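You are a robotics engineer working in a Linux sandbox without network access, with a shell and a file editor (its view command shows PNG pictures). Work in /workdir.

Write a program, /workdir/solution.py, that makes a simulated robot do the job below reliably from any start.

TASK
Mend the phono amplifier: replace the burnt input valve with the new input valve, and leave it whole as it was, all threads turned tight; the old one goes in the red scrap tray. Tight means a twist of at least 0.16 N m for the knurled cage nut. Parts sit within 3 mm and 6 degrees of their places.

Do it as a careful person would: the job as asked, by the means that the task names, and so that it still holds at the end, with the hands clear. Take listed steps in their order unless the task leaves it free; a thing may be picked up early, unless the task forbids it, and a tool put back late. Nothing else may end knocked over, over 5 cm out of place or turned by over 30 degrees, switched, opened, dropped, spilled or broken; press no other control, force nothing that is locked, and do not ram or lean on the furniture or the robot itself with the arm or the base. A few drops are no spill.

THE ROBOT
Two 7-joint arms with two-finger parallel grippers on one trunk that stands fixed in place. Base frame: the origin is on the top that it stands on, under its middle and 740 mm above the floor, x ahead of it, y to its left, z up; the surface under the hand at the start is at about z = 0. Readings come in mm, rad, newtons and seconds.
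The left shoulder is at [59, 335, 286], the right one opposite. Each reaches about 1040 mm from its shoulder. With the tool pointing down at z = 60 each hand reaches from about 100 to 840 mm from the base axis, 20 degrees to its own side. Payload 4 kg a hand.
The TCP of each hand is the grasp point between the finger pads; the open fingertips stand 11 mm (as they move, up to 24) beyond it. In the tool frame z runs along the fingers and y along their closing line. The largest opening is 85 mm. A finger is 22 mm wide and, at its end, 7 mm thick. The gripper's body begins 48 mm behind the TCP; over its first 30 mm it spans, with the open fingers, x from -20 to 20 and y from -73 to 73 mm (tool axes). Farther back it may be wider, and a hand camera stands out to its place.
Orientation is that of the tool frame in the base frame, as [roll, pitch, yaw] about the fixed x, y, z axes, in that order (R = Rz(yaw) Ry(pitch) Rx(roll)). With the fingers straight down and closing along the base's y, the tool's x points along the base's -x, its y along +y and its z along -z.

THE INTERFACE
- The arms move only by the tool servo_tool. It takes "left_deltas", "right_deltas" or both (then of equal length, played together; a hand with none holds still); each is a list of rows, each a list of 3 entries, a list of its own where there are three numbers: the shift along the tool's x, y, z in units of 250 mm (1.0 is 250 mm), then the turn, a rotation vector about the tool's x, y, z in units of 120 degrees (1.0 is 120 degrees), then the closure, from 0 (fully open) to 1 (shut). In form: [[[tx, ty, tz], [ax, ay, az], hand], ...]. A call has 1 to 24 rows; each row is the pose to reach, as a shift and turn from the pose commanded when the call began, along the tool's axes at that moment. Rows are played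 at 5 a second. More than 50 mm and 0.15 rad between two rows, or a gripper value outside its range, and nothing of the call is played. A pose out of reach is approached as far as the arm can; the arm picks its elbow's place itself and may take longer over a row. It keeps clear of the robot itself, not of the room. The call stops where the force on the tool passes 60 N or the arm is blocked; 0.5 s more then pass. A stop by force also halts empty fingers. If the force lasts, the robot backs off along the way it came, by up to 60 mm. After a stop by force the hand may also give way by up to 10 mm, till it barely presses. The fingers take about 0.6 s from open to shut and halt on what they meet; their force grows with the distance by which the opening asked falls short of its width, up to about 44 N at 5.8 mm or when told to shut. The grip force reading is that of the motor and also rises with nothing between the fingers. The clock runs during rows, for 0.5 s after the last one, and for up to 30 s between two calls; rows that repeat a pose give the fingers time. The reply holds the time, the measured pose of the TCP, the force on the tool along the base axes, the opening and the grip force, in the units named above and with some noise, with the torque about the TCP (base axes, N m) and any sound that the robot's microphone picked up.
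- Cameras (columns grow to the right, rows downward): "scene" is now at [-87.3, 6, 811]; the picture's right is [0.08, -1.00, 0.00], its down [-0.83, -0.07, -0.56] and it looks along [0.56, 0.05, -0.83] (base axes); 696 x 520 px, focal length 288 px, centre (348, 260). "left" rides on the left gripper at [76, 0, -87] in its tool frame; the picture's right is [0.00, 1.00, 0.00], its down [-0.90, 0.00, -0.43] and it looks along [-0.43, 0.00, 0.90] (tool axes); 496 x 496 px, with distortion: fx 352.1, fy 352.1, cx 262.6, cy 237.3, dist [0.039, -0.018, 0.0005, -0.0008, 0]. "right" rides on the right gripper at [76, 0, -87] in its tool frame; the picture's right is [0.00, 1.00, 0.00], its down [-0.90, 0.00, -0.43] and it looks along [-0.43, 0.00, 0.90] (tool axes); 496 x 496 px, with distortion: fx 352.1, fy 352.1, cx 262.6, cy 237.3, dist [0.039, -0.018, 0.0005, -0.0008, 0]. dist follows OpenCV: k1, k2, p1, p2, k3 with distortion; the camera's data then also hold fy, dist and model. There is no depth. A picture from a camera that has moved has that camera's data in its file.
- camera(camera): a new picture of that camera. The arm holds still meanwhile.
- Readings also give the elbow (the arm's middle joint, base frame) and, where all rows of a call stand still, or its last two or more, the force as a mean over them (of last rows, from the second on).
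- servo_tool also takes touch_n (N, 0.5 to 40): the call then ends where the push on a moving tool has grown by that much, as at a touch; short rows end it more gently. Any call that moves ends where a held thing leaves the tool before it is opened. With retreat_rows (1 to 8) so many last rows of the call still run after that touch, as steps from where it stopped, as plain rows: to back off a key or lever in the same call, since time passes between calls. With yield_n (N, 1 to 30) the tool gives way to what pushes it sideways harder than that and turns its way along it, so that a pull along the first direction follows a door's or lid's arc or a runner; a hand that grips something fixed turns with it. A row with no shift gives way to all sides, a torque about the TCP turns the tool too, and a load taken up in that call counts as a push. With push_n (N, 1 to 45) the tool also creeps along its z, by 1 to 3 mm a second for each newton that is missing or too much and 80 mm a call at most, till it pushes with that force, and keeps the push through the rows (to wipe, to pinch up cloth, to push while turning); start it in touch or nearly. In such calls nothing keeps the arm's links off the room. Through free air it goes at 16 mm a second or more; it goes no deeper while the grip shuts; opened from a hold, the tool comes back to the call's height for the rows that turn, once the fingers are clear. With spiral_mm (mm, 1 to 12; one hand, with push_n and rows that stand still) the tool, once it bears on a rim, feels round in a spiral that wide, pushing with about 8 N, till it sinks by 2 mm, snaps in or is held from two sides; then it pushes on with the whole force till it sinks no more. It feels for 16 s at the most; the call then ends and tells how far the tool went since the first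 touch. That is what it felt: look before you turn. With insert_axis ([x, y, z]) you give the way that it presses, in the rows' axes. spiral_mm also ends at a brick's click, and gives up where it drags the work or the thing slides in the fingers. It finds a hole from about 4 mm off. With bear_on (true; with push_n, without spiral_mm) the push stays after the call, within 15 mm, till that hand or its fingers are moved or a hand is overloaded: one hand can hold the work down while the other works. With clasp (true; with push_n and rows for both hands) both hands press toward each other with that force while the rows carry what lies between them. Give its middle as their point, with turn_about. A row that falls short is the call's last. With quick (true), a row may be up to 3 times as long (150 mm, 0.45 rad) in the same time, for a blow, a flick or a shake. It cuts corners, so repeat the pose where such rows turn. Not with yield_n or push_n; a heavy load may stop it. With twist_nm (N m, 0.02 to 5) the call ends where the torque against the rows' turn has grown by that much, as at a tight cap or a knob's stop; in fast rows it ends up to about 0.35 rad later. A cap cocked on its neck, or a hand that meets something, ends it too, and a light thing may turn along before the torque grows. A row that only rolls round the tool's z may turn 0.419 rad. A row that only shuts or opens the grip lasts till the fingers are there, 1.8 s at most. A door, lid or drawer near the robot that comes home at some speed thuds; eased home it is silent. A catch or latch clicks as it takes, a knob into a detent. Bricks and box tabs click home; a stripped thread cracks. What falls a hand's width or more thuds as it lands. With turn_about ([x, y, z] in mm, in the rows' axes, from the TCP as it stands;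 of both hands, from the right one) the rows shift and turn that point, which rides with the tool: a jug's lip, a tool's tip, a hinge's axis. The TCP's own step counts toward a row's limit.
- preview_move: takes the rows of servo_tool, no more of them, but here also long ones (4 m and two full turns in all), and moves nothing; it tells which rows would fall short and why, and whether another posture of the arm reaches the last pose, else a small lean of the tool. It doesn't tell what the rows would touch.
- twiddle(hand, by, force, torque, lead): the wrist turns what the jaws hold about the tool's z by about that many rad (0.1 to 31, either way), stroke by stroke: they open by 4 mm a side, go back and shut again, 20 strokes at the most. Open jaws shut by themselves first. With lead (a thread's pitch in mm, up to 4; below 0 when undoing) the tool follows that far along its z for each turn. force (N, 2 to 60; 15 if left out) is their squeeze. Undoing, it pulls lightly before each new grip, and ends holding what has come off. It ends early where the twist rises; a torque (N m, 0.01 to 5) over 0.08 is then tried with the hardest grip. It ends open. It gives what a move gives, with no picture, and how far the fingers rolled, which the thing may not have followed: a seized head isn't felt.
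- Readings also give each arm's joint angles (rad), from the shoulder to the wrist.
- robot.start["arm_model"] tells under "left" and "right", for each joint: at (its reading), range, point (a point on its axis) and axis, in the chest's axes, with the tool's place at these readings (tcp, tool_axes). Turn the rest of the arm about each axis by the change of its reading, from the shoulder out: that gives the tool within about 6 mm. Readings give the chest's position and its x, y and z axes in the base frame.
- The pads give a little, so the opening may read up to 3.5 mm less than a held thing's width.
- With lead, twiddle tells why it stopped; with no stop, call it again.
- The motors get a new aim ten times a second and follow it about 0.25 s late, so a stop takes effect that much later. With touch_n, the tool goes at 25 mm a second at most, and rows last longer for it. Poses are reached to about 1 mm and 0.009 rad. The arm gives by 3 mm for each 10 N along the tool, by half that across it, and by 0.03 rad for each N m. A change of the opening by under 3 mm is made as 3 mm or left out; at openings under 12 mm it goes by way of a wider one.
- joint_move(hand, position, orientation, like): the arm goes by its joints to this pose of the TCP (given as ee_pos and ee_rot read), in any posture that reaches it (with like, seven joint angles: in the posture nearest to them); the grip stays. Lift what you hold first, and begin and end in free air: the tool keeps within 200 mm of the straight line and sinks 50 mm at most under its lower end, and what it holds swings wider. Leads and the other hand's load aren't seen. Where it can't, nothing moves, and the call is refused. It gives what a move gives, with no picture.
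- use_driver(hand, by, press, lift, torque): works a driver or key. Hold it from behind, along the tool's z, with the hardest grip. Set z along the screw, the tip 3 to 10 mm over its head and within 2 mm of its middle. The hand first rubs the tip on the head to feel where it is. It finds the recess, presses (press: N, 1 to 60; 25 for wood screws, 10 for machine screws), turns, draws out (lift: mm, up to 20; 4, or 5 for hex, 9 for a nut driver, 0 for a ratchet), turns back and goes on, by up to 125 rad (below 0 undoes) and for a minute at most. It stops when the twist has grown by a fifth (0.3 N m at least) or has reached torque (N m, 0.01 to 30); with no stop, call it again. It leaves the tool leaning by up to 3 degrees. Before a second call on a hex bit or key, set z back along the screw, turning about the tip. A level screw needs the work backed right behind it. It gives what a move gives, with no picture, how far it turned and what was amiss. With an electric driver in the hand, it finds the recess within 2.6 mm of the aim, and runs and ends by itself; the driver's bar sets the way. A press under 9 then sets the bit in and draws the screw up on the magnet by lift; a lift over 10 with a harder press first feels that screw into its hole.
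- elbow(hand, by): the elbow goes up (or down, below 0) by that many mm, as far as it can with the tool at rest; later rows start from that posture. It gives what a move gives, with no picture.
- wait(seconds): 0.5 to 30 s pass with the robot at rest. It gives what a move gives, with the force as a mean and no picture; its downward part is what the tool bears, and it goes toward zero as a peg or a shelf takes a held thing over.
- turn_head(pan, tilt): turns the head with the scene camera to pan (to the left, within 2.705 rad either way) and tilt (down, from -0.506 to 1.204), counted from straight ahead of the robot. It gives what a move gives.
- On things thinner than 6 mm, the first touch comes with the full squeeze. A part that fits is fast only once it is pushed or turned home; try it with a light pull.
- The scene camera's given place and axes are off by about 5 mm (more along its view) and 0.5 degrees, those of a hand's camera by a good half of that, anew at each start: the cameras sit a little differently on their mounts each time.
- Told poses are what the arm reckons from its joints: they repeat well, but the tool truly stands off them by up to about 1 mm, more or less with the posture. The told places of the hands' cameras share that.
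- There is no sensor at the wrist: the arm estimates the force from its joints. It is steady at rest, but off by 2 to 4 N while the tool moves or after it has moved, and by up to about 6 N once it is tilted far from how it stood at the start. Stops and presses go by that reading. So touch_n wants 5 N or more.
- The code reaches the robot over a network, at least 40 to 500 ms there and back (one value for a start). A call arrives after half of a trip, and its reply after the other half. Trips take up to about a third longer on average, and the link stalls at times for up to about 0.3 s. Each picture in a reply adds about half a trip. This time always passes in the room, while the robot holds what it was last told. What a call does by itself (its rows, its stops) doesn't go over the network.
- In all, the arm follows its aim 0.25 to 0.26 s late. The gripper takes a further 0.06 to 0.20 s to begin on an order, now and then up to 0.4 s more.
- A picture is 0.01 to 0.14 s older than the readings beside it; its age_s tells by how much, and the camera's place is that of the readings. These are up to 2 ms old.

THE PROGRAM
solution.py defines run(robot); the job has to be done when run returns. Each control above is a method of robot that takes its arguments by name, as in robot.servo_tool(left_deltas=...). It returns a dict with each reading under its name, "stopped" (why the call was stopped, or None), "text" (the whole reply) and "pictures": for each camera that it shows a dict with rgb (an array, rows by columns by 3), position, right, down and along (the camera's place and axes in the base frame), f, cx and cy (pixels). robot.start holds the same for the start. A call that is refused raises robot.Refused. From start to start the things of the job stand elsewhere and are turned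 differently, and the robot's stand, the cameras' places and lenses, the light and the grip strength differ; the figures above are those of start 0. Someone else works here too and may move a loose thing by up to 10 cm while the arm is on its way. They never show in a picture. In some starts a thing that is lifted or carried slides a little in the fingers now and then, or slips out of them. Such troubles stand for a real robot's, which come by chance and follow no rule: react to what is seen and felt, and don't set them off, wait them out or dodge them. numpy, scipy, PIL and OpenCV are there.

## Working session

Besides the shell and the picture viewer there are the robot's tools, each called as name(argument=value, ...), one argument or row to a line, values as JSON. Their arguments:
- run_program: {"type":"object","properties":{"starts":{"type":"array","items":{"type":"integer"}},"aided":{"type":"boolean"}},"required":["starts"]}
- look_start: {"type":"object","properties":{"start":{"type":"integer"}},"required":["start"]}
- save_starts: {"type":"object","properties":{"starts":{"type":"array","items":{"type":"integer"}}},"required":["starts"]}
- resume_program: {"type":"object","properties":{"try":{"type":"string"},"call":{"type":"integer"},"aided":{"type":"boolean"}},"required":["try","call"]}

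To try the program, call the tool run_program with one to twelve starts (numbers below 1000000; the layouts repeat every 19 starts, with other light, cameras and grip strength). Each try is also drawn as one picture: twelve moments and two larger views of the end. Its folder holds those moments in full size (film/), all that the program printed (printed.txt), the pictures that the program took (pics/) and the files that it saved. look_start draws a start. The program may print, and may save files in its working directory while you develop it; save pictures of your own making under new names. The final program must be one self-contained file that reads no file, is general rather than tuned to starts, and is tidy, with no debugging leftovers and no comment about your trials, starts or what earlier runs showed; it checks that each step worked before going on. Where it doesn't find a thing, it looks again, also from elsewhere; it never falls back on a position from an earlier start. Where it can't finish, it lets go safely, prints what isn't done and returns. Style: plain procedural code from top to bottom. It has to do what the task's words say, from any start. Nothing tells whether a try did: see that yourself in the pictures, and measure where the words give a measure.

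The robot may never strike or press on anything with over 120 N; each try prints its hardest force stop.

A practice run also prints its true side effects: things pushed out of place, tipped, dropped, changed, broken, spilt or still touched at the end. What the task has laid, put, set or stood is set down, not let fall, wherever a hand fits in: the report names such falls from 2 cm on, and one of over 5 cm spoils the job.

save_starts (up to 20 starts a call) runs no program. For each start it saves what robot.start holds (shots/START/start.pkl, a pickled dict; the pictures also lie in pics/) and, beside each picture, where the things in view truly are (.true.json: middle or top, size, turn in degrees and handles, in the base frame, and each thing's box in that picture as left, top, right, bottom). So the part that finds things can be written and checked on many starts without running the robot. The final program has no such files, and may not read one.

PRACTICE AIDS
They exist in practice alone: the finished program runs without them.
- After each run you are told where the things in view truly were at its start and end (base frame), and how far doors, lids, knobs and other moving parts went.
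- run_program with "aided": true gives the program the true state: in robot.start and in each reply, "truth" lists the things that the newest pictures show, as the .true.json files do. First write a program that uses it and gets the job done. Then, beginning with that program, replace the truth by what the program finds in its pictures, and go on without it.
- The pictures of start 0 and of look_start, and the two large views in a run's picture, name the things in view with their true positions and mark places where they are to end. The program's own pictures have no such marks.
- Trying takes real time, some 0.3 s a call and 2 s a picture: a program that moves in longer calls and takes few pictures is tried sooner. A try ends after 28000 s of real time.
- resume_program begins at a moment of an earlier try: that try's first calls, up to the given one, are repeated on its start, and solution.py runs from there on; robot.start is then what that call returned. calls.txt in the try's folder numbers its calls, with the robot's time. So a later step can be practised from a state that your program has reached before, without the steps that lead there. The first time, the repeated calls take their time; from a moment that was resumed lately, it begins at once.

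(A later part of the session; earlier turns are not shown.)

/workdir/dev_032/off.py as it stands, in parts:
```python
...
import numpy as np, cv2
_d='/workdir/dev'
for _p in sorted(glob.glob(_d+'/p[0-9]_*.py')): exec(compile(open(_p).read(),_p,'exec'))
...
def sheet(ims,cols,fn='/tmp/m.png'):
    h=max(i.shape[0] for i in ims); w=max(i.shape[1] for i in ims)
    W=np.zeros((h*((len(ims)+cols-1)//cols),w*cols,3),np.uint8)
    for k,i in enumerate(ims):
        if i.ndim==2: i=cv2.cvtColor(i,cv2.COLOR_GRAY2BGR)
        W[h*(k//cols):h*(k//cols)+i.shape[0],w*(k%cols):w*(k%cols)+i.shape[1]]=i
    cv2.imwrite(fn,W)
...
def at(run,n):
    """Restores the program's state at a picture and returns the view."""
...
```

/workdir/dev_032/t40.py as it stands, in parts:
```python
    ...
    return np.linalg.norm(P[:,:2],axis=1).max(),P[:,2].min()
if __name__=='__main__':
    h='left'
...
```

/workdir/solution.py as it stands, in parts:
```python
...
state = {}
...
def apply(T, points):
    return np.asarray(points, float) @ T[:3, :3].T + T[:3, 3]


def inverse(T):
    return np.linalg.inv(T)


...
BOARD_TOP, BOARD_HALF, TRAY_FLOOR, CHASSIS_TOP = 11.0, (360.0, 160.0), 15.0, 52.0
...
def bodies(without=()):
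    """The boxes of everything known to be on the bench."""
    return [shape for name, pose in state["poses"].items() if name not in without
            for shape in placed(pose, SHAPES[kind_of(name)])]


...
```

```bash
cd /workdir; cp final_041.py solution.py; for s in 83 96; do echo == $s; grep "choose_spot\|Trouble\|> remove\|> stand_up\|> set_down\|< descend" runs/042_start$s/log.txt | cut -c1-130; done
cat > /tmp/map.py <<'EOF'
import sys; sys.path[:0]=['/workdir/dev']
from off import *
def boardmap():
    im=cv2.cvtColor((state['bare']*200+30).astype(np.uint8),cv2.COLOR_GRAY2BGR); im=cv2.copyMakeBorder(cv2.resize(im,None,fx=2,fy=2,interpolation=0),40,40,40,40,0)
    def poly(shapes,col):
        for T,h in shapes:
            c=np.array([[x,y,z] for x in(-1,1) for y in(-1,1) for z in(-1,1)])*h
            p=apply(inverse(state['board'])@T,c)[:,:2]+BOARD_HALF+40
            cv2.polylines(im,[cv2.convexHull(p.astype(np.int32))],True,col,1)
    poly(bodies(),(0,0,255))
    for s in state['spots'].values(): poly(s['body'],(255,0,0))
    return im[::-1]
if __name__=='__main__':
    ims=[]
    for a in sys.argv[1:]:
        r,n=a.split(':'); st=sorted(glob.glob(f'/workdir/runs/{r}/st*.pkl')); n=min((int(s[-8:-4]) for s in st),key=lambda k:abs(k-int(n)))
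        at(r,n); im=boardmap().copy(); cv2.putText(im,f'{r}:{n}',(3,14),0,.5,(0,255,255),1); ims.append(im)
    sheet(ims,2)
EOF
python /tmp/map.py 042_start83:120 042_start83:165 042_start83:200 042_start83:250 042_start96:150 042_start96:280
```

```text
== 83
> stand_up new valve
 = choose_spot new valve left None  
 = choose_spot new valve left [426.7, 92.5, 21.2][133.7, -90.0, -90.0] cpu2.5 
 > set_down [426.7, 92.5, 21.2][133.7, -90.0, -90.0]
  < descend -0.07
 = choose_spot cage right [440.8, 28.5, 80.0][-1.3, -0.0, -0.0]  
 = choose_spot bar right [455.1, 158.3, 23.6][43.7, 0.0, -0.0]  
 = choose_spot shield right [513.4, -76.4, 75.0][-16.3, -0.0, -0.0] cpu1.1 
 = choose_spot new valve right [300.8, 30.3, 63.0][13.7, -0.0, -0.0] cpu2.0 
 > set_down [300.8, 30.3, 63.0][13.7, -0.0, -0.0]
  < descend 1.63
> remove first nut
 = choose_spot first nut right [489.0, 93.9, 23.2][163.7, 0.0, 0.0] cpu2.7 
 > set_down [489.0, 93.9, 23.2][163.7, 0.0, 0.0]
  < descend 0.15
> remove second nut
 = choose_spot second nut right [556.7, -35.0, 23.2][163.7, 0.0, 0.0] cpu2.1 
 > set_down [556.7, -35.0, 23.2][163.7, 0.0, 0.0]
  < descend 0.44
> remove cage
 = choose_spot cage right [440.8, 28.5, 80.0][-1.3, -0.0, -0.0]  
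 > set_down [440.8, 28.5, 80.0][-1.3, -0.0, -0.0]
  < descend 0.16
> remove bar
 = choose_spot bar right [455.1, 158.3, 23.6][43.7, 0.0, -0.0] cpu1.1 
 > set_down [455.1, 158.3, 23.6][43.7, 0.0, -0.0]
  < descend -0.27
> remove shield
 = choose_spot shield right [508.6, -100.3, 75.0][73.7, 0.0, -0.0] cpu1.2 
 > set_down [508.6, -100.3, 75.0][73.7, 0.0, -0.0]
  < descend -1.11
== 96
> stand_up new valve
 = choose_spot new valve right None  
 = choose_spot new valve right None cpu1.7 
 = choose_spot new valve right [309.6, 19.1, 21.2][118.9, -90.0, 90.0] cpu1.2 
 > set_down [309.6, 19.1, 21.2][118.9, -90.0, 90.0]
  < descend 0.41
 = choose_spot new valve left None  
 = choose_spot new valve left [267.9, -272.1, 21.3][-166.1, -90.0, 90.0] cpu3.1 
 > set_down [267.9, -272.1, 21.3][-166.1, -90.0, 90.0]
  < descend -0.94
 = choose_spot cage left [263.4, -113.3, 80.0][88.9, 0.0, -0.0]  
 = choose_spot bar left [517.3, 228.6, 23.6][-136.1, -0.0, 0.0]  
 = choose_spot shield left [350.5, -146.0, 75.0][43.9, 0.0, -0.0] cpu1.0 
 = choose_spot new valve left [430.9, 145.3, 63.0][43.9, 0.0, -0.0] cpu2.5 
 > set_down [430.9, 145.3, 63.0][43.9, 0.0, -0.0]
  < descend 0.08
> remove first nut
 = choose_spot first nut left [315.7, 34.3, 23.2][133.9, 0.0, 0.0] cpu2.6 
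 > set_down [315.7, 34.3, 23.2][133.9, 0.0, 0.0]
  < descend -0.45
> remove second nut
 = choose_spot second nut left [672.4, 125.3, 23.2][163.9, 0.0, 0.0] cpu1.3 
 > set_down [672.4, 125.3, 23.2][163.9, 0.0, 0.0]
  < descend -0.42
> remove cage
 = choose_spot cage left [263.4, -113.3, 80.0][88.9, 0.0, -0.0]  
 > set_down [263.4, -113.3, 80.0][88.9, 0.0, -0.0]
  < descend 0.77
> remove bar
 = choose_spot bar left [517.3, 228.6, 23.6][-121.1, -0.0, 0.0] cpu2.6 
 > set_down [517.3, 228.6, 23.6][-121.1, -0.0, 0.0]
  < descend -0.31
> remove shield
 = choose_spot shield left [374.6, -142.2, 75.0][73.9, 0.0, -0.0] cpu1.1 
 > set_down [374.6, -142.2, 75.0][73.9, 0.0, -0.0]
  < descend -0.89
```

View /tmp/m.png

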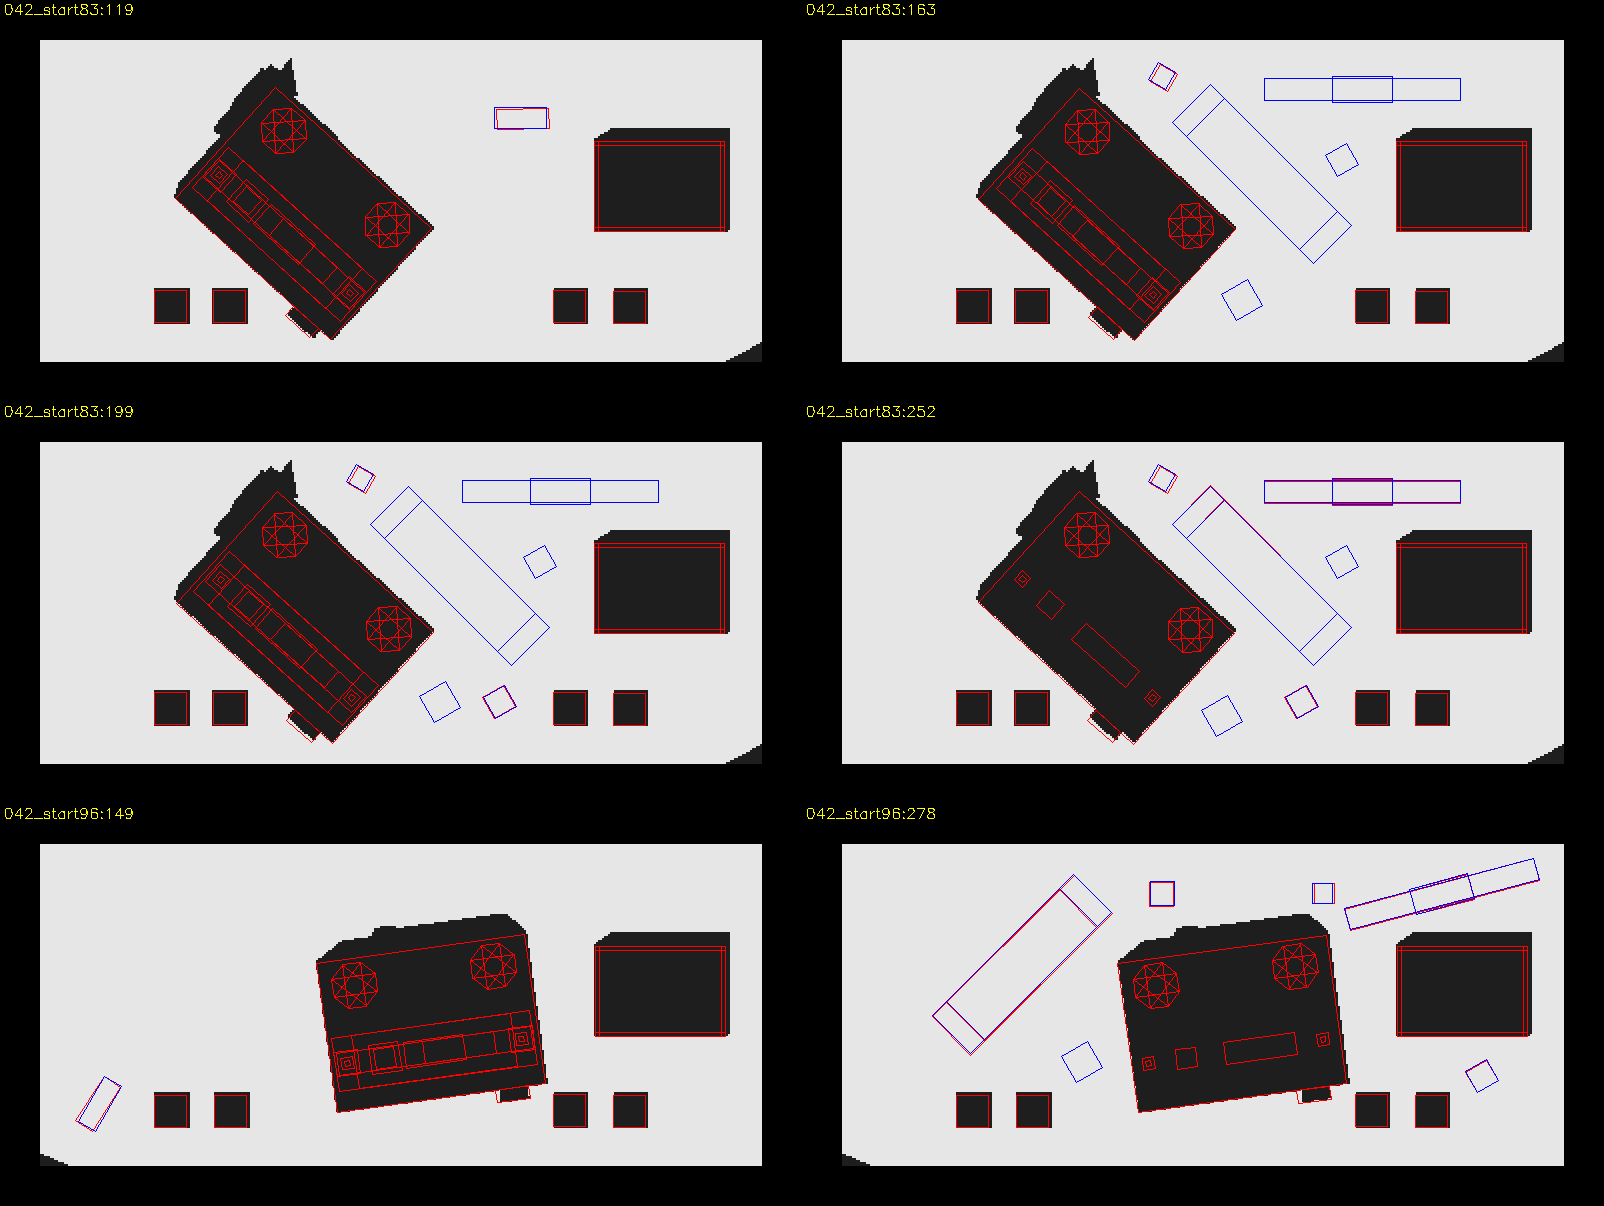

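```bash
cd /workdir/dev; wc -l p*.py; cat p4_world.py
```

```text
  226 p1_motion.py
  266 p2_vision.py
  150 p3_models.py
  636 p4_world.py
  478 p5_job.py
   20 pic.py
   50 plan.py
 1826 total
# The bench: finding things on it and planning where the hands go

HOVER = 55.0
MAP_CELL = 2.0
# The share of its edges that shows a part to be there; a nut's bright sides mirror the ground and show fewer.
CLEAR, FAINT = 0.5, 0.38


def bodies(without=()):
    """The boxes of everything known to be on the bench."""
    return [shape for name, pose in state["poses"].items() if name not in without
            for shape in placed(pose, SHAPES[kind_of(name)])]


def obstacles(without=()):
    return bodies(without) + state["surroundings"] + TRUNK


def hand_points(width):
    width = round(width)
    if width not in state["skins"]:
        state["skins"][width] = skin(gripper_boxes(width) + CAMERA_AND_WRIST)
    return state["skins"][width]


def load_boxes(hand):
    """The boxes of the part that a hand holds, in its tool frame."""
    held = state["held"]
    return placed(inverse(held["grip"]), SHAPES[kind_of(held["name"])]) if held and hand == state["hand"] else []


def best_option(options, room_of):
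    """Of (merit, option) pairs, the option with the most merit plus room; room counts from 0 up to 1."""
    top, chosen = -np.inf, None
    for merit, option in sorted(options, key=lambda pair: -pair[0]):
        if merit + 1 <= top:
            break
        room = room_of(option)
        if room >= 0 and merit + min(room, 1) > top:
            top, chosen = merit + min(room, 1), option
    return chosen


def clear_way(hand, a, b):
    """The lowest row of places from over a to over b that keeps the hand and its load clear of everything."""
    points, boxes = hand_points(max(reading(hand, "width"), state["asked"][hand])), obstacles()
    if load_boxes(hand):
        points = np.vstack([points, skin(load_boxes(hand))])
    direct, ways = [a] + between(a, b, 30), []
    for height in [0, *np.arange(max(a[2], b[2]), 440, 20)]:
        way = [np.array([*p[:2], max(p[2], within_reach(hand, pose_at(p), height)), *p[3:]]) for p in direct]
        ways.append((min(clearance(apply(pose_at(p), points), boxes) for p in way), way))
        if ways[-1][0] > 30:
            break
    enough = min(30 if len(direct) > 4 else 15, max(room for room, _ in ways) - 2)
    return next(way for room, way in ways if room > enough)


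def travel(hand, goal):
    """Goes to a pose: up, across in short swings of the joints, and down."""
    if abs(reading(hand, "joint angles")[2]) > 0.8:
        high = at_height(tool(hand), within_reach(hand, tool(hand), max(tool(hand)[2, 3], 330)))
        move(hand, high, 30)
        swing(hand, high)
    a, b = ends_of(hand, goal)
    way = clear_way(hand, a, b)
    count = int(max(np.linalg.norm((b - a)[:3]) / 150, abs(b[3] - a[3]) / 1.6, np.linalg.norm((b - a)[4:]) / 0.5)) + 1
    stops = [pose_at(way[round(i * (len(way) - 1) / count)]) for i in range(1, count + 1)]
    legs = [(move, pose_at(way[0]))] * int(way[0][2] > a[2] + 1)
    legs += [(swing if len(way) > 4 else move, stop) for stop in stops]
    for go, pose in legs + [(move, goal)]:
        stopped = go(hand, pose)["stopped"]
        if load_boxes(hand):
            check_grip()
        distance, angle = gap(tool(hand), pose)
        if stopped or max(distance / 6, angle / 0.05) > (1 if pose is goal else 4):
            raise Trouble(f"the {hand} hand didn't get where it was sent ({stopped})")


def rest_pose(hand):
    side = 1 if hand == "left" else -1
    return frame(290, 590 * side, 400, np.pi + 0.84 * side) @ FLIP


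def retire(hand):
    if gap(tool(hand), rest_pose(hand))[0] > 30:
        travel(hand, rest_pose(hand))


def take_over(hand):
    """Makes a hand the working one and gets the other out of its way."""
    retire(HANDS[1 - HANDS.index(hand)])
    state["hand"] = hand


def look(camera):
    picture = call("camera", camera=camera)["pictures"][camera]
    if camera == "scene":
        return make_view(camera, picture, 0)
    view = make_view(camera, picture, reading(camera, "width"))
    state["tool"][camera] = view["told"] @ inverse(CAMERA_MOUNT)
    return {**view, "load": placed(tool(camera), load_boxes(camera))}


def viewpoint(hand, target, distance, roll=0.0):
    """A reachable pose that shows a place from about that distance, near a wrist angle; None if there is none."""
    home = bearing_of(hand, frame(*target) @ FLIP) + np.pi
    options = []
    for lean in np.arange(0, 0.8, 0.1):
        for turn in (0, -0.4, 0.4, -0.8, 0.8):
            pose = frame(*target, home, lean) @ frame(yaw=roll + turn) @ frame(76 - 0.27 * distance, 0, distance - 87)
            if ease(hand, pose @ FLIP) > 0.1:
                options.append((min(ease(hand, pose @ FLIP), 0.4) - lean - abs(turn) / 2, pose @ FLIP))
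    boxes = obstacles()
    return best_option(options, lambda pose: (clearance(apply(pose, hand_points(85)), boxes) - 15) / 15)


def look_from(hand, target, distance, roll=0.0):
    """A list with one view of the target, or an empty one if the hand can't get there."""
    pose = viewpoint(hand, target, distance, roll)
    if pose is None:
        return []
    take_over(hand)
    if not state["held"]:
        state["asked"][hand] = FULL_WIDTH
    travel(hand, pose)
    return [look(hand)]


def edges_seen(view, name, pose, boxes):
    edges = outline(name, apply(inverse(pose), camera_pose(view)[:3, 3]))
    return edges[visible(view, apply(pose, edges[:, :3]), boxes, 6.0)]


def measure(views, name, guess, leeway=4.0, height_leeway=0.3, lean_leeway=1e-6):
    """A thing's pose near a guess, and the share of its edges that were found."""
    kind = kind_of(name)
    boxes = bodies(() if kind in ("amp", "socket") else (name,))
    pivot = frame(*apply(guess, (0, 0, -HEIGHT[kind] if kind in SLENDER else 0)))

    def moved(values):
        return pivot @ frame(*values) @ inverse(pivot) @ guess

    items = [(view, edges_seen(view, name, guess, boxes), lambda p, view=view: inverse(camera_pose(view)) @ moved(p))
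             for view in views]
    if sum(len(edges) for _, edges, _ in items) < 25:
        return guess, 0.0
    turn_leeway = 1e-6 if kind in ROUND + ("socket",) and tilt_of(guess) != LYING else leeway / 80
    reaches = [r for r in (14, 10, 6, 4) if r <= 2.5 * max(leeway, height_leeway, 60 * lean_leeway)] + [3, 2, 1.5, 1.5]
    values, quality = fit(items, (leeway, leeway, height_leeway, turn_leeway, lean_leeway, lean_leeway), reaches)
    return moved(values), quality


def place_amp(pose):
    state["poses"]["amp"] = at_height(pose, 0)
    for name in state["seated"]:
        state["poses"][name] = seat(name)


def seat(name):
    return state["poses"]["amp"] @ SEATS[name]


def track_amp(views, leeway=3.0):
    pose, quality = measure(views, "amp", state["poses"]["amp"], leeway)
    if quality > 0.55:
        place_amp(pose)
    return quality > 0.55


def note_board_tint(views):
    tints = [flatten(view, at_height(state["board"], BOARD_TOP), BOARD_HALF, 5, bodies()) for view in views]
    state["board tint"][views[0]["camera"]] = np.median(np.vstack([tint[shown] for tint, shown in tints]), axis=0)


def place_board(pose):
    """Notes the board, turned so that its y axis points to the robot's side, where tall things may stand."""
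    state["board"] = at_height(pose, 0) @ frame(yaw=np.pi * (pose[:2, 1] @ pose[:2, 3] > 0))
    state["surroundings"] = placed(state["board"], SURROUNDINGS)


def find_on_board(views, name, cell, least):
    """Searches the whole board for the amplifier or the tray."""
    yaws = np.radians(np.arange(0, 360 if name == "amp" else 180, 3))
    score, pose = search(views, PATTERNS[name], state["board"], (420, 240), cell, yaws)[0]
    if score < least:
        raise Trouble(f"the {name} isn't to be seen")
    return pose


def overview(pan, tilt):
    """Finds the board, the tray and the amplifier roughly with the head's camera."""
    for hand in HANDS:
        retire(hand)
    call("turn_head", pan=pan, tilt=tilt)
    view, region = look("scene"), frame(450)
    tint, shown = flatten(view, at_height(region, BOARD_TOP), (300, 300), 5)
    state["board tint"]["scene"] = np.median(tint[shown], axis=0)
    score, board = search([view], PATTERNS["board"], region, (450, 600), 5, np.radians(np.arange(0, 180, 1.5)))[0]
    if score < 0.12:
        raise Trouble("the work board isn't to be seen")
    place_board(board)
    note_board_tint([view])
    state["poses"]["tray"] = find_on_board([view], "tray", 4, 0.4)
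    place_amp(find_on_board([view], "amp", 4, 0.4))


def calibrate(hand):
    """Works out how a hand's camera truly sits, from views of the closed amplifier from several sides."""
    centre = apply(state["poses"]["amp"], (0, 15, 110))
    views = look_from(hand, centre, 290)
    if not views:
        return
    note_board_tint(views)
    place_amp(find_on_board(views, "amp", 3, 0.4))
    for stop in (None, (-60, -1.9), (-75, 0.0), (75, 0.0), (60, 1.9)):
        views += look_from(hand, apply(state["poses"]["amp"], (stop[0], 10, 120)), 200, stop[1]) if stop else []
        for reaches in ((16, 12, 8, 5, 3), (3, 2, 1.5, 1.5)):
            amp, mount, items = state["poses"]["amp"], state["mount"][hand], []
            for view in views:
                for name in ["amp", "cage"] + NUTS:
                    def pose_of(p, view=view, name=name):
                        play_on_studs = frame(p[9], p[10]) if name == "cage" else EYE
                        return (inverse(view["told"] @ mount @ frame(*p[:6])) @ amp @ frame(p[6], p[7], 0, p[8])
                                @ SEATS.get(name, EYE) @ play_on_studs)
                    items.append((view, edges_seen(view, name, state["poses"][name], bodies()), pose_of))
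            values, quality = fit(items, (3, 3, 4, 0.005, 0.005, 0.005, 8, 8, 0.06, 0.5, 0.5), reaches)
            state["mount"][hand] = mount @ frame(*values[:6])
            place_amp(amp @ frame(values[6], values[7], 0, values[8]))
    if quality < 0.6:
        state["mount"][hand] = EYE
        raise Trouble(f"the {hand} camera's views of the amplifier don't agree")
    if len(views) > 2:
        state["hands"].append(hand)


def hands_by_preference():
    if state["held"]:
        return [state["hand"]]
    return sorted(state["hands"], key=lambda hand: hand != state["hand"])


def view_of(target, distance, roll=0.0):
    for hand in hands_by_preference():
        views = look_from(hand, target, distance, roll)
        if views:
            return views
    return []


def survey(roll=0.0):
    """Looks the whole board over from above and notes what stands where; returns the views."""
    targets = [apply(state["board"], (u, -25, BOARD_TOP)) for u in (-260, -85, 85, 260)]
    here = tool(state["hand"])[:3, 3]
    if np.linalg.norm(targets[0] - here) > np.linalg.norm(targets[-1] - here):
        targets.reverse()
    views = [view for target in targets for view in view_of(target, 380, roll)]
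    if not views:
        raise Trouble("no hand can look at the board")
    if not track_amp(views):
        place_amp(find_on_board(views, "amp", 3, 0.4))
        if not track_amp(views, 8.0):
            raise Trouble("the amplifier's outline isn't clear")
    score, tray = search(views, PATTERNS["tray"], state["board"], (420, 240), 3, np.radians(np.arange(0, 180, 3)))[0]
    if score > 0.7:
        state["poses"]["tray"] = at_height(measure(views, "tray", tray)[0], 0)
    place_board(measure(views, "board", measure(views, "board", state["board"], 15.0)[0])[0])
    if "bare" not in state:
        blocks = search(views, PATTERNS["block"], state["board"], BOARD_HALF, 1.5, [0.0], bodies(), 8)
        state["poses"].update({f"{i} block": pose for i, (score, pose) in enumerate(blocks) if score > 0.55})
    bare = False
    for view in views:
        tint, shown = flatten(view, at_height(state["board"], BOARD_TOP), BOARD_HALF, MAP_CELL, bodies())
        bare = bare | (shown & (sum(shade(view, tint, colour) for colour in ("grey", "green", "red")) < 0.45))
    state["bare"] = bare
    return views


def note_bare(name):
    """Notes that the board is free where a loose part is being taken from."""
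    y, x = np.indices(state["bare"].shape).reshape(2, -1) * MAP_CELL
    cells = apply(state["board"], np.column_stack([x - BOARD_HALF[0], y - BOARD_HALF[1], np.full(x.size, BOARD_TOP)]))
    pose = state["poses"][name]
    state["bare"] |= hidden(cells, raised(pose, 5000)[:3, 3], placed(pose, SHAPES[kind_of(name)]), 15.0).reshape(
        state["bare"].shape)


def ground_under(point):
    """The height of the surface at a place."""
    for pose, half, height in ((state["poses"]["tray"], (62, 42), TRAY_FLOOR),
                               (state["poses"]["amp"] @ frame(y=28), (105, 75), CHASSIS_TOP),
                               (state["board"], np.add(BOARD_HALF, 4), BOARD_TOP)):
        if np.all(np.abs(apply(inverse(pose), point[:3])[:2]) < half):
            return height
    return 0.0


def grounds_near(point, reach):
    return {ground_under(point[:3] + [dx, dy, 0]) for dx in (-reach, 0, reach) for dy in (-reach, 0, reach)}


def unrolled(view, middle, radius):
    """The picture's tint redrawn on the near side of a cylinder round the x axis of middle, in columns of 0.5 mm."""
    eye = apply(inverse(middle), camera_pose(view)[:3, 3])
    x, angle = np.meshgrid(np.arange(-90, 91) / 2, np.arctan2(eye[1], eye[2]) + np.linspace(-0.9, 0.9, 25))
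    points = np.column_stack([x.ravel(), radius * np.sin(angle.ravel()), radius * np.cos(angle.ravel())])
    pixels = to_pixels(view, apply(inverse(camera_pose(view)) @ middle, points))
    return sample(view["tint"], pixels.reshape(*x.shape, 2))


def align_valve(views, middle, pins):
    """Centres a frame on a lying valve by its two pale discs, x toward its pins; None if it is no such valve.

    pins is the way that they were last seen to point, or zeros."""
    light = np.vstack([unrolled(view, middle, 9.15)[..., 2] for view in views])
    ridges = np.clip(light - (np.roll(light, 3, 1) + np.roll(light, -3, 1)) / 2, -0.15, 0.15).mean(axis=0)
    pairs = ridges[47:87] + ridges[94:134]
    middle, lead = middle @ frame((pairs.argmax() - 19.5) / 2), 0.25 * pins @ middle[:3, 0]
    for view in views:
        # The dome's end is grey and full of cross lines, while the pins make stripes along the axis.
        tint = unrolled(view, middle, 6.0)
        along, across = (np.clip(np.abs(cv2.Sobel(tint[..., 2], -1, dx, 1 - dx)) / 0.6, 0, 1) for dx in (1, 0))
        for weight, cue, near, far in ((1.7, along, 10, 18), (0.9, shade(view, tint, "grey"), 13, 20),
                                       (1.4, along - across, 22, 30)):
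            lead += weight * (cue - cue[:, ::-1])[:, 90 - 2 * far:90 - 2 * near].mean() / len(views)
    if pairs.max() < 0.05 or abs(lead) < 0.25:
        return None
    return middle @ frame(yaw=np.pi * (lead < 0)) @ frame(-0.8)


def middle_of(name, pose):
    return apply(pose, (0, 0, -HEIGHT[kind_of(name)] / 2))
< truncated lines 342-360 >
...."""
    poses = [pose] + [pose @ frame(z=-HEIGHT[kind], roll=np.pi)] * (kind == "nut")
    return [frame(x, y) @ guess for x, y in ((0, 0), (6, 0), (-6, 0), (0, 6), (0, -6)) for guess in poses]


def match_lying(views, name, centre, reach, pins=np.zeros(3)):
    """The pose of a round part that lies near a place; None if there is none."""
    kind, boxes, matches = kind_of(name), bodies((name,)), []
    for ground in grounds_near(centre, reach):
        layers = lying_pattern(name, ground)
        _, rough = search(views, layers, frame(*centre[:2]), (reach + 38, reach + 38), 1.0,
                          np.radians(np.arange(0, 360, 5)), boxes)[0]
        score, middle = search(views, layers, rough, (44, 24), 0.5, np.radians(np.arange(-6, 7, 1.5)), boxes)[0]
        if name == "new valve":
            middle = align_valve(views, at_height(middle, layers[0][0]), pins)
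        if score > 0.55 and middle is not None and ground_under(middle[:3, 3]) == ground:
            matches.append((score, at_height(middle, ground) @ resting(kind, LYING)))
    matches = [match for match in matches if is_apart(name, match[1])]
    _, pose = max(matches, key=lambda match: match[0], default=(0, None))
    if pose is None or name == "new valve":
        return pose
    refined, quality = measure(views, name, measure(views, name, pose, 3.0)[0], 1.5)
    return refined if quality > CLEAR else pose


def match_standing(views, name, centre, heading):
    """The pose of a part that stands near a place, a nut perhaps on its rim; None if there is none."""
    kind, guesses = kind_of(name), []
    reach = 40 + SHAPES[kind][0][1][0]
    yaws = np.zeros(1) if kind in ROUND else np.radians(np.arange(-90, 90, 2))
    for ground in grounds_near(centre, 20):
        _, pose = search(views, top_pattern(kind, ground), frame(*centre[:2], 0, heading), (reach, reach), 1.5, yaws,
                         bodies((name,)))[0]
        if ground_under(pose[:3, 3]) == ground:
            guesses += around(kind, at_height(pose, ground) @ resting(kind))
            guesses += [at_height(pose, ground) @ frame(yaw=turn) @ resting(kind, LYING)
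                        for turn in np.arange(0, 2 * np.pi, 0.25) if kind == "nut"]
    return best_match(views, name, guesses)


def match_seated(views, name):
    """The pose of a part on its seat, perhaps too high, leaning or caught on the studs; None if it isn't there."""
    guesses, matches = [(frame(z=height), 0.6, 2, 1e-6) for height in (0, 3, 6)], []
    if kind_of(name) in SLENDER:
        guesses += [(frame(z=1), 0.6, 0.5, 0.04)]
    if name in ("cage", "bar"):
        guesses += [(frame(z=height, pitch=tip), 3, 2, 0.01) for height, tip in ((13, 0), (7, -0.075), (7, 0.075))]
    for offset, *leeways in guesses:
        pose, quality = measure(views, name, seat(name) @ offset, *leeways)
        matches.append((quality - 0.02 * abs(pose - seat(name))[2, 3] - 2 * leeways[2], quality, pose))
    _, quality, pose = max(matches, key=lambda match: match[0])
    return pose if quality > CLEAR else None


def likely_places(views, name, last):
    """Places on the board, beside it or on the chassis that look like a part, the likeliest first."""
    kind, found, places = kind_of(name), [], []
    yaws = np.radians(np.arange(0, 360, 10) if kind == "valve" else np.arange(0, 180, 6))
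    for ground in (BOARD_TOP, CHASSIS_TOP):
        patterns = [(top_pattern(kind, ground), yaws[:1] if kind in ROUND else yaws)] * (last is not None)
        for layers, turns in patterns + [(lying_pattern(name, ground), yaws)] * (kind in SLENDER):
            for score, pose in search(views, layers, state["board"], (430, 230), 2, turns, bodies(), 10):
                free = clearance(at_height(pose, ground + 8)[None, :3, 3], bodies()) > 2
                if score > 0.2 and free and (ground == BOARD_TOP or ground_under(pose[:3, 3]) == ground):
                    far = 0 if last is None else min(np.linalg.norm((pose - last)[:2, 3]) / 1000, 0.25)
                    found.append((score - far - 0.15 * (ground == CHASSIS_TOP), at_height(pose, layers[0][0])[:3, 3]))
    for _, place in sorted(found, key=lambda pair: -pair[0]):
        if all(np.linalg.norm((place - other)[:2]) > 25 for other in places):
            places.append(place)
    return places[:3 + state["attempt"] // 2]


def close_views(place, roll):
    """Views of a place from several sides, until two of them show it unhidden."""
    views, ring = [], circle(*place, 8.0)[:, :3]
    for turn in (-0.9, 0.9, -2.0, 2.0):
        if sum(visible(view, ring, bodies()).mean() > 0.7 for view in views) < 2:
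            views += view_of(place, 210, roll + turn)
    return views


def perches():
    """Poses in which a nut may come to rest up high: on a can, on the cage, or leaning on a stud."""
    steps = range(-16, 17, 8)
    tops = [state["poses"]["amp"] @ frame(can + x, 76 + y, 92.6) for can in (-70, 70) for x in steps for y in steps]
    if "cage" in state["poses"]:
        tops += [state["poses"]["cage"] @ frame(x, y) for x in range(-96, 97, 8) for y in range(-24, 25, 8)]
    leaning = [seat(nut) @ frame(yaw=turn) @ frame(-off, 0, -2, pitch=-0.85) @ frame(z=HEIGHT["nut"] / 2)
               for nut in NUTS for turn in np.arange(16) * np.pi / 8 for off in (4, 8)]
    return [top @ resting("nut", tilt) for top in tops for tilt in (0, UPSIDE_DOWN)] + leaning


def find_part(name):
    """Searches the bench for a part that isn't where it was, from other sides too if need be."""
    kind, last = kind_of(name), state["lost"][name]
    heading = 0.0 if last is None or tilt_of(last) else unframe(last)[3]
    was_on_amp = last is not None and np.linalg.norm((last - seat(name))[:2, 3]) < 40
    for roll in (0.0, 1.2, -1.2):
        views, pose = survey(roll), None
        if was_on_amp and match_seated(view_of(seat(name)[:3, 3], 170, roll), name) is not None:
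            state["seated"].add(name)
            return seat(name)
        if kind == "nut":
            pose = best_match(views, name, perches(), 0.6)
        for place in likely_places(views, name, last):
            if pose is None:
                views = close_views(place, roll)
                pose = match_standing(views, name, place, heading) if views and last is not None else None
            if pose is None and views and kind in SLENDER:
                pose = match_lying(views, name, place, 25)
        if pose is not None:
            return pose
    return None


def locate(name):
    """Searches for a part if it is lost; tells whether its place is known."""
    pose = find_part(name) if name in state["lost"] else None
    if pose is not None:
        state["poses"][name] = pose
        del state["lost"][name]
    return name not in state["lost"]


def forget(name, pose):
    """Notes that a part has to be searched for, and where it was last."""
    state["lost"][name] = pose
    state["seated"].discard(name)
    state["poses"].pop(name, None)
    state["spots"].pop(name, None)


def lose(name, pose, reason):
    forget(name, pose)
    raise Trouble(f"the {name} {reason}")


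def spot_part(views, name, reach=10.0):
    """Checks and refines a part's pose in views from close by."""
    known = state["poses"][name]
    if tilt_of(known) and kind_of(name) in SLENDER:
        pose = match_lying(views, name, middle_of(name, known), reach, -known[:3, 2])
    elif name in state["seated"] and track_amp(views):
        pose = match_seated(views, name)
    else:
        pose = best_match(views, name, around(kind_of(name), known))
    if pose is None:
        lose(name, known, "isn't where it was")
    state["poses"][name] = pose


def is_holding(hand, name):
    sizes = (WIDTH["nut"], HEIGHT["nut"]) if kind_of(name) == "nut" else (WIDTH[kind_of(name)],)
    return min(abs(reading(hand, "width") - size) for size in sizes) < 3.5 and reading(hand, "gripper_force") > 8


def held_pose():
    return tool(state["hand"]) @ inverse(state["held"]["grip"])


def check_grip():
    name, pose = state["held"]["name"], held_pose()
    if not is_holding(state["hand"], name):
        state["held"] = None
        lose(name, pose, "has left the fingers")


def check_load():
    """Measures how the held part sits in the fingers; returns the view."""
    hand, held = state["hand"], state["held"]
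    view, kind, pads = look(hand), kind_of(held["name"]), frame(z=15)
    check_grip()
    to_camera, fits = inverse(camera_pose(view)) @ tool(hand) @ pads, [(CLEAR - 0.1, held["grip"])]
    slides = [frame(x, 0, z, pitch=tip) for x in (-5, 0, 5) for z in (-8, 0, 6, 12) for tip in (-0.15, 0, 0.15)]
    # A valve held aslant shows too few edges for more than a small correction.
    for slide in [None] + slides * int(kind != "valve" or held["grip"][2, 2] < -0.9):
        part = (EYE if slide is None else slide) @ inverse(pads) @ inverse(held["grip"])
        edges = edges_seen({**view, "load": []}, held["name"], tool(hand) @ pads @ part, [])
        travel_leeway, tip_leeway, reaches = (1, 0.005, (4, 3)) if slide is None else (2, 0.04, (8, 6, 4, 3))
        spread = (travel_leeway, 0.3, travel_leeway, 1e-6 if kind in ROUND else 0.01, tip_leeway, 0.004)
        values, quality = fit([(view, edges, lambda p: to_camera @ frame(*p) @ part)], spread, reaches + (2, 1.5, 1.5))
        distance, angle = gap(pads @ frame(*values) @ part, inverse(held["grip"]))
        fits.append((quality - 0.05 * (slide is not None) - 0.006 * distance - 0.8 * angle,
                     inverse(pads @ frame(*values) @ part)))
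        if slide is None and quality > 0.65:
            break
    held["grip"] = max(fits, key=lambda match: match[0])[1]
    return view


def reach_merit(hand, pose):
    return min(ease(hand, pose), ease(hand, pose @ frame(z=-HOVER)))


def room_at(pose, width, boxes):
    """The least room round the hand on the last stretch to a pose."""
    return min(clearance(apply(pose @ frame(z=-back), hand_points(width)), boxes) for back in (0, 25, HOVER))


def opening_for(name, pose, others):
    """The widest useful opening that leaves room round the fingers at a pose, and that room."""
    options = []
    for extra in (16, 10, 6):
        width = WIDTH[kind_of(name)] + extra
        options.append((width, room_at(pose, width, others)))
        if options[-1][1] > 3:
            break
    return max(options, key=lambda option: option[1] + option[0] / 10)


def in_sight(name, pose):
    """Whether the hand's camera has a free view of a part's top from this tool pose."""
    top = raised(state["poses"][name], 5)[None, :3, 3]
    return not hidden(top, (pose @ CAMERA_MOUNT)[:3, 3], bodies((name,)), 2.0)[0]


def choose_grip(name, grips, onward=lambda hand, grip: 1.0, least_room=-3.0):
    """The hand and grip that suit a part's place best, and its next place by the onward merit; None if none does."""
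    pose, others, options = state["poses"][name], obstacles((name,)), []
    if kind_of(name) == "nut" and ground_under(pose[:3, 3]) == 0:
        others = others + [box(state["board"], (-360, 360), (-160, 160), (0, BOARD_TOP))]
    for hand in state["hands"]:
        for grip in grips:
            merit = reach_merit(hand, pose @ grip)
            merit = min(merit, onward(hand, grip)) if merit > 0 else merit
            if merit > 0:
                sight = 0.5 * in_sight(name, pose @ grip) + in_sight(name, pose @ grip @ frame(z=-HOVER))
                misses = sum(np.all(np.less(gap(pose @ grip, other), (12, 0.2))) for other in state["shunned"])
                options.append((merit + sight - misses + 0.4 * (hand == state["hand"]), (hand, grip)))
    return best_option(options, lambda option: (opening_for(name, pose @ option[1], others)[1] - least_room) / 12)


def choose_spot(name, hand, grip, rest, fetches):
    """A bare place on the board for a part, from which one of the (hand, grip) pairs can fetch it again.

    Returns the part's pose there, or None; rest is its pose over the ground."""
    kind = kind_of(name)
    if (rest @ grip)[2, 2] > -0.45 or apply(rest @ grip, hand_points(WIDTH[kind] + 16))[:, 2].min() < -2:
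        return None
    body = skin(placed(rest, SHAPES[kind]))
    # A valve lies only till it is stood up, so it may use room that is kept for the other parts.
    kept = [spot for other, spot in state["spots"].items() if other != name and not (kind == "valve" and tilt_of(rest))]
    saved, fetching = ([shape for spot in kept for shape in spot[key]] for key in ("body", "hand"))
    present, things = obstacles((name,)), bodies((name,)) + saved
    column = np.vstack([body * [1, 1, 0] + [0, 0, height] for height in (8, HEIGHT["cage"], 110)])
    grid = np.array([(u, v) for u in range(-340, 341, 20) for v in range(-140, 141, 14)], float)
    free, options = ndimage.distance_transform_edt(np.pad(state["bare"][1:-1, 1:-1], 1)) * MAP_CELL, []
    for yaw in np.arange(0, 2 * np.pi, np.pi / (6 if kind in ROUND and not tilt_of(rest) else 12)):
        cells = np.round((grid[:, None] + apply(frame(yaw=yaw), body)[:, :2] + BOARD_HALF) / MAP_CELL).astype(int)
        cells = np.clip(cells, 0, np.array(free.shape[::-1]) - 1)
        margins = free[cells[..., 1], cells[..., 0]].min(axis=1)
        for (u, v), margin in zip(grid[margins > 8], margins[margins > 8]):
            pose = state["board"] @ frame(u, v, BOARD_TOP, yaw) @ rest
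            merit = reach_merit(hand, pose @ grip)
            if merit > 0.05 and all(gap(pose, other)[0] > 40 for other in state["shunned"]):
                next_hand, next_grip = max(fetches, key=lambda fetch: ease(fetch[0], pose @ fetch[1]))
                merit = min(merit, reach_merit(next_hand, pose @ next_grip), 0.8)
                if merit > 0.05:
                    options.append((merit + min(margin, 30) / 60 - gap(pose, seat(name))[0] / 500,
                                    (pose, pose @ next_grip)))

    def room_of(option):
        level = option[0] @ inverse(rest)
        room = min(clearance(apply(level, column), things), clearance(apply(level, body), things + fetching)) - 8
        for T, boxes in ((option[0] @ grip, present), (option[1], present + saved)):
            if room >= 0:
                room = min(room, room_at(T, WIDTH[kind] + 16, boxes) - 6)
        return room / 5

    choice = best_option(options, room_of)
    if choice is None:
        return None
    state["spots"][name] = {"body": placed(choice[0], SHAPES[kind]),
                            "hand": placed(choice[1], gripper_boxes(WIDTH[kind] + 16) + CAMERA_AND_WRIST)}
    return choice[0]


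def set_places_aside():
    """Keeps room on the board for the large parts before the small ones are put down."""
    for name in ("cage", "bar", "shield"):
        if name in state["seated"] and name not in state["spots"]:
            choice = choose_grip(name, top_grips(name)[::12 if name == "shield" else 1], least_room=-50)
            if choice:
                choose_spot(name, *choice, resting(name), [choice])
```

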